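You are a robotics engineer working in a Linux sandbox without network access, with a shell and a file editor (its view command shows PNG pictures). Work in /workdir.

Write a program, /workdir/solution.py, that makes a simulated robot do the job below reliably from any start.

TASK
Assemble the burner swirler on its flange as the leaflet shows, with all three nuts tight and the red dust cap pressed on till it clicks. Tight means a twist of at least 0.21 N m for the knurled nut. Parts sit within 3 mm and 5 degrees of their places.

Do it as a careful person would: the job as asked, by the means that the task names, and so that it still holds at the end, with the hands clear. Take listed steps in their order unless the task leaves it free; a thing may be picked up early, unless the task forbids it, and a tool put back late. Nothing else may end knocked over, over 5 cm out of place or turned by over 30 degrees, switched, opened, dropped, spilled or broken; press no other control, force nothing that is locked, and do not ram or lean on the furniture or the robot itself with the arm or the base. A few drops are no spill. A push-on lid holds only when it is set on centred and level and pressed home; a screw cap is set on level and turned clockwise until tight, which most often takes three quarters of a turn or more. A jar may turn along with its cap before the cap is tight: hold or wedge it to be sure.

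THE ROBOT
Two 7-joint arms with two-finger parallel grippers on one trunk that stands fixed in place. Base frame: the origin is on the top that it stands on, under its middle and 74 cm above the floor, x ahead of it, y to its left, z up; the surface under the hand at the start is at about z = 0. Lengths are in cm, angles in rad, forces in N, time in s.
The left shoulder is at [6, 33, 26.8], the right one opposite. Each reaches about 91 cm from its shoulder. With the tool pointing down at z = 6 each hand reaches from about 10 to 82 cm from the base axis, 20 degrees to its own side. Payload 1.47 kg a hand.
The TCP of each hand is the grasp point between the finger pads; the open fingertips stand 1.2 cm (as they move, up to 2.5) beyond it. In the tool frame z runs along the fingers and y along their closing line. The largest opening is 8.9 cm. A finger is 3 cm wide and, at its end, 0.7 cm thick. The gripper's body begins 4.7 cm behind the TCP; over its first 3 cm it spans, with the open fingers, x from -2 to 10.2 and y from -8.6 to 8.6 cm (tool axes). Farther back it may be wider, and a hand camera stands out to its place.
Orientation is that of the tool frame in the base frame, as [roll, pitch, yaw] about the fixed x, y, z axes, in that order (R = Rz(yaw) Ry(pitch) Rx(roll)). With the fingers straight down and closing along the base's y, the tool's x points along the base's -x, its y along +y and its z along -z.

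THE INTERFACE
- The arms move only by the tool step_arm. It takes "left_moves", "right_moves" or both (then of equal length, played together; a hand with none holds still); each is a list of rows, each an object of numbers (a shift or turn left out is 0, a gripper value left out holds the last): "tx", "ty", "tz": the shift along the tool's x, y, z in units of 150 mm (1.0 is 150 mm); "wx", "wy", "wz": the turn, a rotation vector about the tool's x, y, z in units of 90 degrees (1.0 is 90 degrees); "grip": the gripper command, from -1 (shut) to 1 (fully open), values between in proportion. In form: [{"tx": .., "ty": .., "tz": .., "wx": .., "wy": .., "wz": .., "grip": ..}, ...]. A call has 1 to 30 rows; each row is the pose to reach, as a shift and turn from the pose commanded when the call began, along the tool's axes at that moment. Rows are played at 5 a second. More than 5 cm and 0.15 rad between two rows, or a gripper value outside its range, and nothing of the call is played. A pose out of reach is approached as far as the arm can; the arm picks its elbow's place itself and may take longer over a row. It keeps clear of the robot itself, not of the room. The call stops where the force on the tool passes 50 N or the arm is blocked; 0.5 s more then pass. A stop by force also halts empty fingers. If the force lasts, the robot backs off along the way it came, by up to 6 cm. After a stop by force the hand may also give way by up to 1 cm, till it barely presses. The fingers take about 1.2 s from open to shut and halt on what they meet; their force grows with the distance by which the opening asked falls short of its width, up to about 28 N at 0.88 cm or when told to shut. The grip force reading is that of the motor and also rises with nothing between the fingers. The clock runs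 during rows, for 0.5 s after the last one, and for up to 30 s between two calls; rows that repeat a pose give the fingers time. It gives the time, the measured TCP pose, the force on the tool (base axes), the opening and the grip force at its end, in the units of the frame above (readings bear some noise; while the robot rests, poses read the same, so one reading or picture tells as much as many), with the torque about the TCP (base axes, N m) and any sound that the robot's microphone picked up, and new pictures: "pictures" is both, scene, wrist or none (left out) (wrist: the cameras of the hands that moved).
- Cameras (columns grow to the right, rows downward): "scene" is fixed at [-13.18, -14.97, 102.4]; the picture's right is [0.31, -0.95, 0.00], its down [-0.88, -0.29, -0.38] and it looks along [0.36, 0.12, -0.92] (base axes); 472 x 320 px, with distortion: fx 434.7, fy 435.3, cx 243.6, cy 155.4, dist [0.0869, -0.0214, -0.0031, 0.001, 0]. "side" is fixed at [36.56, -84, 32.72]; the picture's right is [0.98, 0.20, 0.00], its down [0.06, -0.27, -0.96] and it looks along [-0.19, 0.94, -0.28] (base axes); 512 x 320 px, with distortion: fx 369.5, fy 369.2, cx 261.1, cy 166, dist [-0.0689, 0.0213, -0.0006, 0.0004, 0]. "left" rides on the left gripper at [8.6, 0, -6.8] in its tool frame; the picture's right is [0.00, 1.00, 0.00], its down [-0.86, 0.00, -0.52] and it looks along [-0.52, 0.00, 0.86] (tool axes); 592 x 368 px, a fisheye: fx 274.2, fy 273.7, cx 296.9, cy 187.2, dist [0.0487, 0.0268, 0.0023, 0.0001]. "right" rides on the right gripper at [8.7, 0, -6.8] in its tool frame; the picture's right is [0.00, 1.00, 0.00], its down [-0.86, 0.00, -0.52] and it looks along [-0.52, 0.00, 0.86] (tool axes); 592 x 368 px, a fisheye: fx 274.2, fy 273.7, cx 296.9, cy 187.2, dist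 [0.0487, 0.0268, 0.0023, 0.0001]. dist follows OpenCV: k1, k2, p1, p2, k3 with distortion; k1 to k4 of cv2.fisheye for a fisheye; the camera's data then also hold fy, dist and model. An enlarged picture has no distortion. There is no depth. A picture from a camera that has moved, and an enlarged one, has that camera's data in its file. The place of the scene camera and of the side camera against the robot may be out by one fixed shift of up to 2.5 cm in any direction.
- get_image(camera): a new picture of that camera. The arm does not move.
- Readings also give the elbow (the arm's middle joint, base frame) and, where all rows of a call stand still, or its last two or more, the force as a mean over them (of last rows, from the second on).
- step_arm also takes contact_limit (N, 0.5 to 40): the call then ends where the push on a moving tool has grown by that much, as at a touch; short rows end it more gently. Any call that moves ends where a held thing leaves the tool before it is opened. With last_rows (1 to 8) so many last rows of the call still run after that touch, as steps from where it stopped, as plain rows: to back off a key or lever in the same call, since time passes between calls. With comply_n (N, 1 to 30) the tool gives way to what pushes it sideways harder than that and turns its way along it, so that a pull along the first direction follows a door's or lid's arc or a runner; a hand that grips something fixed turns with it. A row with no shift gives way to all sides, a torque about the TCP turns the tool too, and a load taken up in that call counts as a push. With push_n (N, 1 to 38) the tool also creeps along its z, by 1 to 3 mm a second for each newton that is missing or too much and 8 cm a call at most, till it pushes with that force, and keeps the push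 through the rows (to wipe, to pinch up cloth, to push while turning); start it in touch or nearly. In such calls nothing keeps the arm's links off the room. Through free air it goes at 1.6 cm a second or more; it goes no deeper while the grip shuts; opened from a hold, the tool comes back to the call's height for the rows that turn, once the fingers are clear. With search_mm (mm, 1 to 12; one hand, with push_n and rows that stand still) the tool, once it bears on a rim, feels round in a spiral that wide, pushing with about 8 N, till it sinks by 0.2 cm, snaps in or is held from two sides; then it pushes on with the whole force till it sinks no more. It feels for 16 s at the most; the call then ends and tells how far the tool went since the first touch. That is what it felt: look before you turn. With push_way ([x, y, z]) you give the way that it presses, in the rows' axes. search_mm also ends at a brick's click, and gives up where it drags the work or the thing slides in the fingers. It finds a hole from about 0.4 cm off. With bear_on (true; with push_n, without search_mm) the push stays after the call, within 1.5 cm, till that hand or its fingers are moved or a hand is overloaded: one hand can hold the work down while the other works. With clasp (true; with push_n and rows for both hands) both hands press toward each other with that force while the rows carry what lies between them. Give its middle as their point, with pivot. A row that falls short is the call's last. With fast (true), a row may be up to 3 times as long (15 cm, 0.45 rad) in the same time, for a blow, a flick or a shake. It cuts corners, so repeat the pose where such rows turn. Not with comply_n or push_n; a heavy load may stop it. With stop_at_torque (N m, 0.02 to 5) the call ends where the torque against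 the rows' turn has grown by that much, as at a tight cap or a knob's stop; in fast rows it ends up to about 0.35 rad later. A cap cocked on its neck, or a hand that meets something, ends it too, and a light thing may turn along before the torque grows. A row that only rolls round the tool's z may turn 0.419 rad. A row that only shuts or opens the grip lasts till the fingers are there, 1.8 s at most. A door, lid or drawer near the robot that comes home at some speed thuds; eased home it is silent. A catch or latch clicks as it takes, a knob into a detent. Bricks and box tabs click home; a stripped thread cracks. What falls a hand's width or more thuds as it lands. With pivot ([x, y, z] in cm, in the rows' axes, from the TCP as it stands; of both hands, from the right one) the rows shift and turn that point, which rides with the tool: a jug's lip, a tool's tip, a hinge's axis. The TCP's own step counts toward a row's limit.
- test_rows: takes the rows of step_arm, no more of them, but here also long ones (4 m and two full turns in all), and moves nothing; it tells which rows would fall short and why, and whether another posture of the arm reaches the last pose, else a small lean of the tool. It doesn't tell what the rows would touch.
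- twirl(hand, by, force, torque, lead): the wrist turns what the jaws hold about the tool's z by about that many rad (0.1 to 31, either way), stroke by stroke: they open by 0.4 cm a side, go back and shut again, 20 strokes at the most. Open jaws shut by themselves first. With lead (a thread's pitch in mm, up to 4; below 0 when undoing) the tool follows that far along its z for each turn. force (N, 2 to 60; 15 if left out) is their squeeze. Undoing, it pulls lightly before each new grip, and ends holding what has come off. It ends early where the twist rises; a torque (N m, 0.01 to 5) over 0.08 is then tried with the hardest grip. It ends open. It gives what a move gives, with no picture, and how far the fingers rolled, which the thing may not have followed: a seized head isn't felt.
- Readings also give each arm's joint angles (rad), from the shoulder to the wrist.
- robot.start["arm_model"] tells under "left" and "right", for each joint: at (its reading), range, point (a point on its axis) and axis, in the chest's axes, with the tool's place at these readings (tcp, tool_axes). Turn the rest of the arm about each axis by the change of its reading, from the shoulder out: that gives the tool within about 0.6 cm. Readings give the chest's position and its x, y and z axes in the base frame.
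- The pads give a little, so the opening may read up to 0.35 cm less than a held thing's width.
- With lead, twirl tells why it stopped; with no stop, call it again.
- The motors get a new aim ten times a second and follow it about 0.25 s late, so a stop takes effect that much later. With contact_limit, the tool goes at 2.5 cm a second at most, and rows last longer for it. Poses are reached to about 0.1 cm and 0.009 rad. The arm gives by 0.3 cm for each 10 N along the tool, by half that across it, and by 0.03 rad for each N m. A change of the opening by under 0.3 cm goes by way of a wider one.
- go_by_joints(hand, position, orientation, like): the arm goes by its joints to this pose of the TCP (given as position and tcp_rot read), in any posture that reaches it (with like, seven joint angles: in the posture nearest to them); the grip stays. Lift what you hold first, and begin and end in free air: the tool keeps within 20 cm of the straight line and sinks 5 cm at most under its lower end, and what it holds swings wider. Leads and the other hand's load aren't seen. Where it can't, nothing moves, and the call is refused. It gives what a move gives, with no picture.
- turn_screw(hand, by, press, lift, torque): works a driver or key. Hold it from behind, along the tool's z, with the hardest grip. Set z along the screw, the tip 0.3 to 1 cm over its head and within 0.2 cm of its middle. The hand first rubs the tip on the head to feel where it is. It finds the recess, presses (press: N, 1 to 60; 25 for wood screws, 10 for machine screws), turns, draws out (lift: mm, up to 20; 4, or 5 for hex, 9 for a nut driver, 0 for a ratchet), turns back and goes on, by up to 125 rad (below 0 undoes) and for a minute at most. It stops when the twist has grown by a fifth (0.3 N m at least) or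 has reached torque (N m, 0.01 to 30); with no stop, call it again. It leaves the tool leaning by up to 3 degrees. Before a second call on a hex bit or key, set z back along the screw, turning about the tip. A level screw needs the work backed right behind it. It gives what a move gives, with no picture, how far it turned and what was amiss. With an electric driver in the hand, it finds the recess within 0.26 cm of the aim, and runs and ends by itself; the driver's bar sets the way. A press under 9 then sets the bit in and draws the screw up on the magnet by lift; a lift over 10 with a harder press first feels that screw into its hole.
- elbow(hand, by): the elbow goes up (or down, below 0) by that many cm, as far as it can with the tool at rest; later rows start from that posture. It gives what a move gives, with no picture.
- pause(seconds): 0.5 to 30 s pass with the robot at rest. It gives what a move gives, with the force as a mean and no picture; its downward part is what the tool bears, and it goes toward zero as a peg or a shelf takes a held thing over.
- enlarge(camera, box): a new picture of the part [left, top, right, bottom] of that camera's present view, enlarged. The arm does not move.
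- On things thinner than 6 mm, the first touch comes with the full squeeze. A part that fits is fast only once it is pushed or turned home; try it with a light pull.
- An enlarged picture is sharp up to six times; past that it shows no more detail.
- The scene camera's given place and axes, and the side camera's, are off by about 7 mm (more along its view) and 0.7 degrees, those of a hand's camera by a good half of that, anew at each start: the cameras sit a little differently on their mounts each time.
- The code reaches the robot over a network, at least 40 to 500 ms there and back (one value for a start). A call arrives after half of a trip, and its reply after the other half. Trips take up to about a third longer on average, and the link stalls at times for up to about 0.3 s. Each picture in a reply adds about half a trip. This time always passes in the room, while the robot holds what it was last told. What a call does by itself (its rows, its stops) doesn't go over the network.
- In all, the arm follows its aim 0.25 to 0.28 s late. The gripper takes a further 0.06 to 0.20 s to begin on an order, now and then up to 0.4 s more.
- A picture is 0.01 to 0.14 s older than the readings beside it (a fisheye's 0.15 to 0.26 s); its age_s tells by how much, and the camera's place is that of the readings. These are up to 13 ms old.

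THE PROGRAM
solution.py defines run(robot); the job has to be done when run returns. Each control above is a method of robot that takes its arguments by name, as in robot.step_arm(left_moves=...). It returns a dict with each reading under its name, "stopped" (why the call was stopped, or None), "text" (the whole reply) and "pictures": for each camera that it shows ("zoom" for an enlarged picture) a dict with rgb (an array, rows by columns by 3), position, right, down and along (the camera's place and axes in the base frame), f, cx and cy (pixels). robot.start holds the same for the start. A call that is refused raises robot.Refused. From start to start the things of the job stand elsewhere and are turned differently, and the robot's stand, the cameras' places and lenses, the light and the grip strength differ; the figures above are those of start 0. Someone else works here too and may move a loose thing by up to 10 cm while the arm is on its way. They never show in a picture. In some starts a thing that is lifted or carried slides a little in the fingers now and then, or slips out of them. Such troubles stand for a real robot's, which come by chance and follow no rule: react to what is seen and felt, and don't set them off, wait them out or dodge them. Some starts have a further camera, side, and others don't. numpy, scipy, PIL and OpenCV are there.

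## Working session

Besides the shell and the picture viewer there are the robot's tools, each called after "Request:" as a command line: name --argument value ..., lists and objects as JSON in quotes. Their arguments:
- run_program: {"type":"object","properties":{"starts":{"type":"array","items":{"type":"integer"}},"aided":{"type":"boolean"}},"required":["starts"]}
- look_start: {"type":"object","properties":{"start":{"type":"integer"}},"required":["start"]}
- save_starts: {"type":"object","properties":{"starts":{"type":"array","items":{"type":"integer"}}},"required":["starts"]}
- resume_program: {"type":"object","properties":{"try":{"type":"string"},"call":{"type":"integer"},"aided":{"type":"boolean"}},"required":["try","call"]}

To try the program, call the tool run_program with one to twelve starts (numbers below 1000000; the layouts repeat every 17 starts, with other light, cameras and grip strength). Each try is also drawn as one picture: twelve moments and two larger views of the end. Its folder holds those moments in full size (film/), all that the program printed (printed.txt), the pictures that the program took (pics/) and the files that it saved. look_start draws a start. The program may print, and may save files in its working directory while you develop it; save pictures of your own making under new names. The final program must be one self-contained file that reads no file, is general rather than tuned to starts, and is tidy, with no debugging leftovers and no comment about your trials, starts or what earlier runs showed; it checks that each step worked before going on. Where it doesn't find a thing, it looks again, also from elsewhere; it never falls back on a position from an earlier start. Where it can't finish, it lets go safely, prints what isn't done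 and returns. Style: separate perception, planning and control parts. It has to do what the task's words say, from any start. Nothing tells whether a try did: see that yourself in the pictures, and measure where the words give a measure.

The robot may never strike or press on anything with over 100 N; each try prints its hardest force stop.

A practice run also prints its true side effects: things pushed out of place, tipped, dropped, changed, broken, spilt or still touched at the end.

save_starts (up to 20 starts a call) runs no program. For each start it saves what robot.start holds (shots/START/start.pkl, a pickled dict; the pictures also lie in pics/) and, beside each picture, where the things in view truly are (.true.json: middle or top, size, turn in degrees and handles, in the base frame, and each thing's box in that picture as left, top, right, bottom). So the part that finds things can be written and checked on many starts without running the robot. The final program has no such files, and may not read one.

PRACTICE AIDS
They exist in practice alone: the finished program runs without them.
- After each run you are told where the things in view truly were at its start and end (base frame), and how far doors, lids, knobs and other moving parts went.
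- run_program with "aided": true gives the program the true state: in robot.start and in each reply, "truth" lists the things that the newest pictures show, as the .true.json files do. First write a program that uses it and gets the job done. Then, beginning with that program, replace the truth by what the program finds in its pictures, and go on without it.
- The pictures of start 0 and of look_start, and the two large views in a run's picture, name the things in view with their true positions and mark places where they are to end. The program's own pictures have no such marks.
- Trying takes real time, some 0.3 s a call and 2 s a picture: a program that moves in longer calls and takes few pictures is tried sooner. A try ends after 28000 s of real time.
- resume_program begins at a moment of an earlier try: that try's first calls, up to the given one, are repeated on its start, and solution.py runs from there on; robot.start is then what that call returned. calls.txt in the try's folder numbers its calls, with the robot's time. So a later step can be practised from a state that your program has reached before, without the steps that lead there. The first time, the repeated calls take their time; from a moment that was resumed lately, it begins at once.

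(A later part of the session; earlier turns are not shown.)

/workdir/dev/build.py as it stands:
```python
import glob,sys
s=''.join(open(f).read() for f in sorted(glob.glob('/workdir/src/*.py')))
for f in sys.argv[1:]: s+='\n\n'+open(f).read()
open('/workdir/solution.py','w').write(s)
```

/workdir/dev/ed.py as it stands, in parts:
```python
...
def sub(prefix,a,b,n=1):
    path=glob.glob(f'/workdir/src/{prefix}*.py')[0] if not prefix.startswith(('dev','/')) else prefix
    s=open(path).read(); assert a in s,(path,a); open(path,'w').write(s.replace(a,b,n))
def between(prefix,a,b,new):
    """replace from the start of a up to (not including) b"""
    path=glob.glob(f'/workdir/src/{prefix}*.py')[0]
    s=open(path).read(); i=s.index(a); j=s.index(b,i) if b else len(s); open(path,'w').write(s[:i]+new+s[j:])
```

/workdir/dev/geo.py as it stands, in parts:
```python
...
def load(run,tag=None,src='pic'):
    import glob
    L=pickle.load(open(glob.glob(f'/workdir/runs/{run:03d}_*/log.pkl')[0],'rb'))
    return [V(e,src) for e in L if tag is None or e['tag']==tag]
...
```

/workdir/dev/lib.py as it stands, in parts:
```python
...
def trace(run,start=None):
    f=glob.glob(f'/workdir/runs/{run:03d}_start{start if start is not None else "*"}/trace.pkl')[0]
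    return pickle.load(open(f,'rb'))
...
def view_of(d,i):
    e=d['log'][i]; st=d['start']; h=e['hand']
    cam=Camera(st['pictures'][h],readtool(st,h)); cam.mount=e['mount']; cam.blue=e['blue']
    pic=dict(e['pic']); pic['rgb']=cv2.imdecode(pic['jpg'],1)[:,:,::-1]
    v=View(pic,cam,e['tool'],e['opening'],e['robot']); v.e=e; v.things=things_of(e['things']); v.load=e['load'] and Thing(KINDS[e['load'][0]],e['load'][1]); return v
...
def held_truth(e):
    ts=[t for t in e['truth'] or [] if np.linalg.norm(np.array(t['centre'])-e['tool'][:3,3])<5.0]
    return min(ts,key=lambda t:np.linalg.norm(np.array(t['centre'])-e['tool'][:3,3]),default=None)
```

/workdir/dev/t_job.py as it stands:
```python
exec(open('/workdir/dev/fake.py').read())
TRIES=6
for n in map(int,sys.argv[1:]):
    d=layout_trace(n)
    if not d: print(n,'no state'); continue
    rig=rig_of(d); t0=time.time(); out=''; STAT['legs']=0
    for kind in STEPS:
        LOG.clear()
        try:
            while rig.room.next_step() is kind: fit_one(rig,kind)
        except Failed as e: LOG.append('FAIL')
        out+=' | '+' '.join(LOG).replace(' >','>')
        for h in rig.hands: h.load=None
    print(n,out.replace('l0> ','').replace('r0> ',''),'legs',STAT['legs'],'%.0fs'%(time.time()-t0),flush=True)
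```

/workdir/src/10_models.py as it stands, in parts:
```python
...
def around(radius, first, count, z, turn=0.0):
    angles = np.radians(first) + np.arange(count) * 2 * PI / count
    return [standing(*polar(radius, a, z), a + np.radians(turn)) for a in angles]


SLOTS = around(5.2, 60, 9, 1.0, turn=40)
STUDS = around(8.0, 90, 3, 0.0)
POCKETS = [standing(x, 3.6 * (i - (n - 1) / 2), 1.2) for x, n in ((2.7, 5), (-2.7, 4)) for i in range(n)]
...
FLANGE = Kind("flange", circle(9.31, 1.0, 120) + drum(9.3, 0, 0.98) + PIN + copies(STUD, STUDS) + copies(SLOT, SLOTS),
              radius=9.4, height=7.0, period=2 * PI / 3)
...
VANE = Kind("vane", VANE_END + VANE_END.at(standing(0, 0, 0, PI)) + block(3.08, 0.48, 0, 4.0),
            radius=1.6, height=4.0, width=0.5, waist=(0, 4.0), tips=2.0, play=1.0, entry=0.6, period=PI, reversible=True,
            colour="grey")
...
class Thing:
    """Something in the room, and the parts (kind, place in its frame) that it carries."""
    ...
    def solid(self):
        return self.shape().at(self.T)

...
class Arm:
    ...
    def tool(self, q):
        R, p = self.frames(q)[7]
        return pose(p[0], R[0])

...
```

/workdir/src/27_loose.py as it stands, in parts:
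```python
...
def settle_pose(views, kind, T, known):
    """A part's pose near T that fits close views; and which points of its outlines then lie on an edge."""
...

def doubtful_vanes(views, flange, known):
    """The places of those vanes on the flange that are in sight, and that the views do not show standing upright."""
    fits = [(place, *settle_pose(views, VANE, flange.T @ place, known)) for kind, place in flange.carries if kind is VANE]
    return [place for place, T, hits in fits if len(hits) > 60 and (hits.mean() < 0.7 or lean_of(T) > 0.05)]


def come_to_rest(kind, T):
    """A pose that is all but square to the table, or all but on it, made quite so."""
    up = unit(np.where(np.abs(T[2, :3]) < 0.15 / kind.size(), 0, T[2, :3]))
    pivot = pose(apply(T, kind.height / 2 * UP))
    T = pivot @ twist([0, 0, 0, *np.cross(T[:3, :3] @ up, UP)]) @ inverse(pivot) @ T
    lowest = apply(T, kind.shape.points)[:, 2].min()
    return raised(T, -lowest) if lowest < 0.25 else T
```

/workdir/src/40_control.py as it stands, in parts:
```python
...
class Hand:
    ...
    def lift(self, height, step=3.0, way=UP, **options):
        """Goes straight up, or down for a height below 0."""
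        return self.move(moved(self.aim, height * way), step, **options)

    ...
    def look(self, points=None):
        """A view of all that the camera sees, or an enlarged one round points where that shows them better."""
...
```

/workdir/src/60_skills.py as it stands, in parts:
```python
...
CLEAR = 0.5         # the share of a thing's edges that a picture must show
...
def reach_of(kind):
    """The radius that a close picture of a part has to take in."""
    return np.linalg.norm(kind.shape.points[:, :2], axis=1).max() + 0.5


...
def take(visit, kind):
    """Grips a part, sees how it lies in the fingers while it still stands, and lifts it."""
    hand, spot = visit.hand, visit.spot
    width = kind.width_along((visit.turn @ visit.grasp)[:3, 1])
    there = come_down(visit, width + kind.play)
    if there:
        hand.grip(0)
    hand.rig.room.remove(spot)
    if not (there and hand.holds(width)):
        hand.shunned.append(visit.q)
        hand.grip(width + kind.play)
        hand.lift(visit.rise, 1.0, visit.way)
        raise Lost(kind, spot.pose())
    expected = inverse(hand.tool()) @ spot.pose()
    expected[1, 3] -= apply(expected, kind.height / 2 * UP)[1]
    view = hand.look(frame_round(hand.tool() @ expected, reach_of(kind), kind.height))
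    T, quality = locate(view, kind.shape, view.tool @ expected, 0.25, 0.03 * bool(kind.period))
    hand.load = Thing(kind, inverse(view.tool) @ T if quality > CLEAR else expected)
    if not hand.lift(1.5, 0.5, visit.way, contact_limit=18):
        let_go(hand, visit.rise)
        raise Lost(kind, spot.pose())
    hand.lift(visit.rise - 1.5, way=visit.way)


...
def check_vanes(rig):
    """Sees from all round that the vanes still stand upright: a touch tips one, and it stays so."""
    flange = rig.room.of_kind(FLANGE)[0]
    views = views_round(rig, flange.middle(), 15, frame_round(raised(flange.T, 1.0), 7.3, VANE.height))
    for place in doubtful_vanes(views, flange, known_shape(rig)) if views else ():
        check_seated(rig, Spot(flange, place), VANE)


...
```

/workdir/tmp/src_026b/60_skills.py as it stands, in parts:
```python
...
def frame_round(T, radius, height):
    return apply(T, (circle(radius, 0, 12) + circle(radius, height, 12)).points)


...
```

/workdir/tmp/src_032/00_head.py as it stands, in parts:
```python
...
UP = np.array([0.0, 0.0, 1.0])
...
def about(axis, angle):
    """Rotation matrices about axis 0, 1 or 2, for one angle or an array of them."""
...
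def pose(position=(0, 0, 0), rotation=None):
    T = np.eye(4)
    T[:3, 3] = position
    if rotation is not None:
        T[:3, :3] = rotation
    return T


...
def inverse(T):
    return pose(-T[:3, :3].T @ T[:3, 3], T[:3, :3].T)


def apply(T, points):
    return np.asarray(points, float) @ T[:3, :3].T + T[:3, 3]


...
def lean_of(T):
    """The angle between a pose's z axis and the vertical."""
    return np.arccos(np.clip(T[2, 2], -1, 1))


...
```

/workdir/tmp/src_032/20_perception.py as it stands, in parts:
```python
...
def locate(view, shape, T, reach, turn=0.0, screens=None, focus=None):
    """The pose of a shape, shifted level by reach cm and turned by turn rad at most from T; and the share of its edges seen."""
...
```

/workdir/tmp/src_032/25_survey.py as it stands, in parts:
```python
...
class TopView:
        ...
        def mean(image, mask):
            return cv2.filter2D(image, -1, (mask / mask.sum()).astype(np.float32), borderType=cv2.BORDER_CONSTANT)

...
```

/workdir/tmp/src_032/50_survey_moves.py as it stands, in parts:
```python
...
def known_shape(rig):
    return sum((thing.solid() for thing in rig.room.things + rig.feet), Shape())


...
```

```bash
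cd /workdir; cat > dev/t_take2.py <<'EOF'
exec(open('/workdir/dev/lib.py').read())
res=[]
for f in sorted(glob.glob('/workdir/runs/03[13]_*/trace.pkl'))[int(sys.argv[1])::2]:
    d=pickle.load(open(f,'rb')); L=d['log']
    for i,e in enumerate(L):
        for by,T0,T,q in e['fits']:
            if by=='take' and L[i+1:] and L[i+1]['load'] and L[i+1]['load'][0]=='vane':
                v=view_of(d,i); t=held_truth(e)
                if not t: continue
                T2,q2=locate(v,VANE.shape,T0,0.1,0.03)
                R=e['tool'][:3,:3].T
                res.append([f.split('/')[3],i]+[(R@(apply(X,2*UP)-t['centre']))[0] for X in (T0,T,T2)]+[q,q2])
pickle.dump(res,open('/workdir/tmp/take%s.pkl'%sys.argv[1],'wb'))
EOF
export OMP_NUM_THREADS=1; (python3 dev/t_take2.py 0 & python3 dev/t_take2.py 1; wait); python3 - <<'EOF'
import pickle,numpy as np
R=[r for k in '01' for r in pickle.load(open('/workdir/tmp/take%s.pkl'%k,'rb'))]
A=np.array([r[2:5] for r in R]); print(len(A),'mean',A.mean(0).round(3),'sd',A.std(0).round(3),'max',np.abs(A).max(0).round(2))
for r in R:
    if max(map(abs,r[2:5]))>0.2: print(r[:2],np.round(r[2:],2))
EOF
```

```text
210 mean [-0.01  -0.05  -0.022] sd [0.044 0.114 0.056] max [0.18 0.52 0.24]
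['031_start38', 45] [-0.07 -0.23 -0.09  0.76  0.76]
['031_start58', 75] [ 0.01  0.22 -0.01  0.81  0.74]
['031_start58', 81] [0.11 0.24 0.17 0.87 0.77]
['033_start17', 95] [0.11 0.24 0.24 0.66 0.73]
['033_start24', 45] [-0.03 -0.39 -0.04  0.64  0.62]
['033_start24', 89] [0.03 0.2  0.19 0.55 0.55]
['033_start29', 57] [-0.04 -0.45 -0.03  0.76  0.7 ]
['033_start33', 39] [ 0.01 -0.51 -0.    0.82  0.74]
['033_start33', 87] [ 0.   -0.5  -0.01  0.77  0.77]
['031_start46', 33] [-0.03 -0.39 -0.06  0.66  0.73]
['031_start46', 57] [-0.05 -0.52 -0.06  0.65  0.73]
['031_start51', 57] [-0.01 -0.35  0.01  0.77  0.75]
['031_start51', 63] [-0.   -0.43 -0.01  0.59  0.75]
['031_start51', 79] [-0.   -0.32 -0.05  0.68  0.69]
['033_start19', 51] [-0.07 -0.37 -0.08  0.97  0.81]
['033_start19', 57] [-0.01 -0.33 -0.02  0.81  0.78]
['033_start31', 57] [ 0.01 -0.39 -0.01  0.75  0.75]
```

```bash
cd /workdir; cp -r src tmp/src_033; cat dev/ed.py; python3 - <<'EOF'
import sys; sys.path.insert(0,'/workdir/dev')
from ed import *
between('27','def doubtful_vanes','def come_to_rest','''def doubtful_vanes(views, flange):
    """The places of those vanes on the flange that are in sight, and that the views do not show standing upright."""
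    def upright(place):
        others = Thing(FLANGE, flange.T, [part for part in flange.carries if part[1] is not place]).solid()
        fits = [settle_pose(views, VANE, flange.T @ place @ pose(R=about(0, lean)), others) for lean in (0, -TIPPED, TIPPED)]
        T, hits = max(fits, key=lambda fit: (fit[1] - 0.5).sum())
        return len(hits) < 60 or (hits.mean() > 0.75 and lean_of(T) < TIPPED / 2)

    return [place for kind, place in flange.carries if kind is VANE and not upright(place)]


''')
sub('60','doubtful_vanes(views, flange, known_shape(rig))','doubtful_vanes(views, flange)')
between('60','    expected = inverse(hand.tool()) @ spot.pose()','    if not hand.lift(1.5, 0.5','''    held = inverse(hand.tool()) @ spot.pose()
    held[1, 3] -= apply(held, kind.height / 2 * UP)[1]
    if kind is not VANE:    # which the camera would see only edge-on
        view = hand.look(frame_round(hand.tool() @ held, reach_of(kind), kind.height))
        T, quality = locate(view, kind.shape, view.tool @ held, 0.25, 0.03 * bool(kind.period))
        held = inverse(view.tool) @ T if quality > CLEAR else held
    hand.load = Thing(kind, held)
''')
sub('10','STUDS = around(8.0, 90, 3, 0.0)','TIPPED = 0.15   # how far a vane can lean in its slot\nSTUDS = around(8.0, 90, 3, 0.0)')
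EOF
grep -n "def pose" -A8 src/00_head.py; sed -n 1,60p src/00_head.py; grep -n "def doubtful" -B3 -A16 src/27_loose.py; grep -n "def take" -A32 src/60_skills.py
```

```text
import glob
def sub(prefix,a,b,n=1):
    path=glob.glob(f'/workdir/src/{prefix}*.py')[0] if not prefix.startswith(('dev','/')) else prefix
    s=open(path).read(); assert a in s,(path,a); open(path,'w').write(s.replace(a,b,n))
def between(prefix,a,b,new):
    """replace from the start of a up to (not including) b"""
    path=glob.glob(f'/workdir/src/{prefix}*.py')[0]
    s=open(path).read(); i=s.index(a); j=s.index(b,i) if b else len(s); open(path,'w').write(s[:i]+new+s[j:])
86:def pose(position=(0, 0, 0), rotation=None):
87-    T = np.eye(4)
88-    T[:3, 3] = position
89-    if rotation is not None:
90-        T[:3, :3] = rotation
91-    return T
92-
93-
94-def standing(x, y, z=0.0, yaw=0.0):
"""Assembles the burner swirler on its flange.

Lengths are in cm, angles in rad, poses are 4x4 matrices in the base frame.
The parts of the file: geometry, models, perception, planning, control, the job.
"""
from contextlib import suppress
from dataclasses import dataclass, field
from itertools import chain, islice, product

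import cv2
import numpy as np
from scipy import ndimage
from scipy.optimize import least_squares
from scipy.sparse.csgraph import dijkstra
from scipy.spatial.transform import Rotation

HANDS = ("left", "right")
PI = np.pi
UP = np.array([0.0, 0.0, 1.0])


class Failed(Exception):
    """A step did not work; the message says what was seen or felt."""


class NoWay(Failed):
    """An arm cannot get to where it is wanted."""


class Refusal(NoWay):
    """The robot has turned a move down."""


class Missing(Failed):
    """A thing is not where it was last seen."""

    def __init__(self, thing):
        super().__init__(f"the {thing.kind.name} is not where it was")
        self.thing = thing


class Askew(Failed):
    """A part that was let go does not sit in its place; thing is the part as it lies."""

    def __init__(self, thing):
        super().__init__(f"the {thing.kind.name} does not sit in its place")
        self.thing = thing


class Lost(Failed):
    """A part has left the fingers or its place; T is where it was last known to be."""

    def __init__(self, kind, T):
        super().__init__(f"the {kind.name} is gone from the fingers or its place")
        self.kind, self.T = kind, T


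class BadHold(Failed):
    """The held part cannot be fitted as it lies in the fingers."""

137-    return max(stocks, key=lambda stock: len(stock[1]))
138-
139-
140:def doubtful_vanes(views, flange):
141-    """The places of those vanes on the flange that are in sight, and that the views do not show standing upright."""
142-    def upright(place):
143-        others = Thing(FLANGE, flange.T, [part for part in flange.carries if part[1] is not place]).solid()
144-        fits = [settle_pose(views, VANE, flange.T @ place @ pose(R=about(0, lean)), others) for lean in (0, -TIPPED, TIPPED)]
145-        T, hits = max(fits, key=lambda fit: (fit[1] - 0.5).sum())
146-        return len(hits) < 60 or (hits.mean() > 0.75 and lean_of(T) < TIPPED / 2)
147-
148-    return [place for kind, place in flange.carries if kind is VANE and not upright(place)]
149-
150-
151-def come_to_rest(kind, T):
152-    """A pose that is all but square to the table, or all but on it, made quite so."""
153-    up = unit(np.where(np.abs(T[2, :3]) < 0.15 / kind.size(), 0, T[2, :3]))
154-    pivot = pose(apply(T, kind.height / 2 * UP))
155-    T = pivot @ twist([0, 0, 0, *np.cross(T[:3, :3] @ up, UP)]) @ inverse(pivot) @ T
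156-    lowest = apply(T, kind.shape.points)[:, 2].min()
65:def take(visit, kind):
66-    """Grips a part, sees how it lies in the fingers while it still stands, and lifts it."""
67-    hand, spot = visit.hand, visit.spot
68-    width = kind.width_along((visit.turn @ visit.grasp)[:3, 1])
69-    there = come_down(visit, width + kind.play)
70-    if there:
71-        hand.grip(0)
72-    hand.rig.room.remove(spot)
73-    if not (there and hand.holds(width)):
74-        hand.shunned.append(visit.q)
75-        hand.grip(width + kind.play)
76-        hand.lift(visit.rise, 1.0, visit.way)
77-        raise Lost(kind, spot.pose())
78-    held = inverse(hand.tool()) @ spot.pose()
79-    held[1, 3] -= apply(held, kind.height / 2 * UP)[1]
80-    if kind is not VANE:    # which the camera would see only edge-on
81-        view = hand.look(frame_round(hand.tool() @ held, reach_of(kind), kind.height))
82-        T, quality = locate(view, kind.shape, view.tool @ held, 0.25, 0.03 * bool(kind.period))
83-        held = inverse(view.tool) @ T if quality > CLEAR else held
84-    hand.load = Thing(kind, held)
85-    if not hand.lift(1.5, 0.5, visit.way, contact_limit=18):
86-        let_go(hand, visit.rise)
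87-        raise Lost(kind, spot.pose())
88-    hand.lift(visit.rise - 1.5, way=visit.way)
89-
90-
91-def let_go(hand, rise, gap=RELEASE):
92-    opening, hand.load = hand.load_width() + gap, None
93-    hand.grip(opening)
94-    hand.lift(rise)
95-
96-
97-def back_off(hand):
```

```bash
cd /workdir; python3 - <<'EOF'
import sys; sys.path.insert(0,'/workdir/dev')
from ed import *
sub('27','pose(R=about(0, lean))','pose(rotation=about(0, lean))')
sub('60','"""Grips a part, sees how it lies in the fingers while it still stands, and lifts it."""','"""Grips a part, notes how it lies in the fingers while it still stands, and lifts it."""')
EOF
cat > dev/t_doubt3.py <<'EOF'
exec(open('/workdir/dev/lib.py').read())
for s in (17,19):
    d=trace(33,s); L=d['log']
    idx=[i for i,e in enumerate(L) if e['by'][:2]==['views_round','check_vanes']]
    for g in np.reshape(idx,(-1,4)):
        V=[view_of(d,i) for i in g]; fl=[t for t in V[0].things if t.kind is FLANGE][0]
        print(s,g,[apply(fl.T@p,2*UP) for p in doubtful_vanes(V,fl)])
EOF
export OMP_NUM_THREADS=1; python3 dev/t_doubt3.py & python3 dev/t_job.py 3 2>&1 | tail -3; wait; python3 dev/build.py dev/f_trace.py; wc -l solution.py
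```

```text
17 [118 119 120 121] [array([14.59,  9.41,  3.  ]), array([23.74,  4.81,  3.  ])]
17 [142 143 144 145] [array([23.81,  4.85,  3.  ])]
17 [152 153 154 155] [array([23.75,  4.82,  3.  ])]
19 [91 92 93 94] [array([28.58, 24.34,  3.  ]), array([31.69, 14.58,  3.  ]), array([36.19, 19.52,  3.  ]), array([32.11, 24.82,  3.  ])]
19 [119 120 121 122] [array([31.86, 14.58,  3.  ]), array([36.29, 19.58,  3.  ]), array([32.14, 24.82,  3.  ])]
19 [149 150 151 152] [array([31.74, 14.57,  3.  ])]
19 [159 160 161 162] [array([31.72, 14.71,  3.  ])]
3  | l0>c3 l0>c3 l0c3> l0c3> l0c3> | | l-28c3> | pinch[2,2,2,1,1,1,1,1,1] | tl1.6 tr1.6 l0c3>c3 tl1.6 | l-12c4> | p legs 55 18s
2568 solution.py
```

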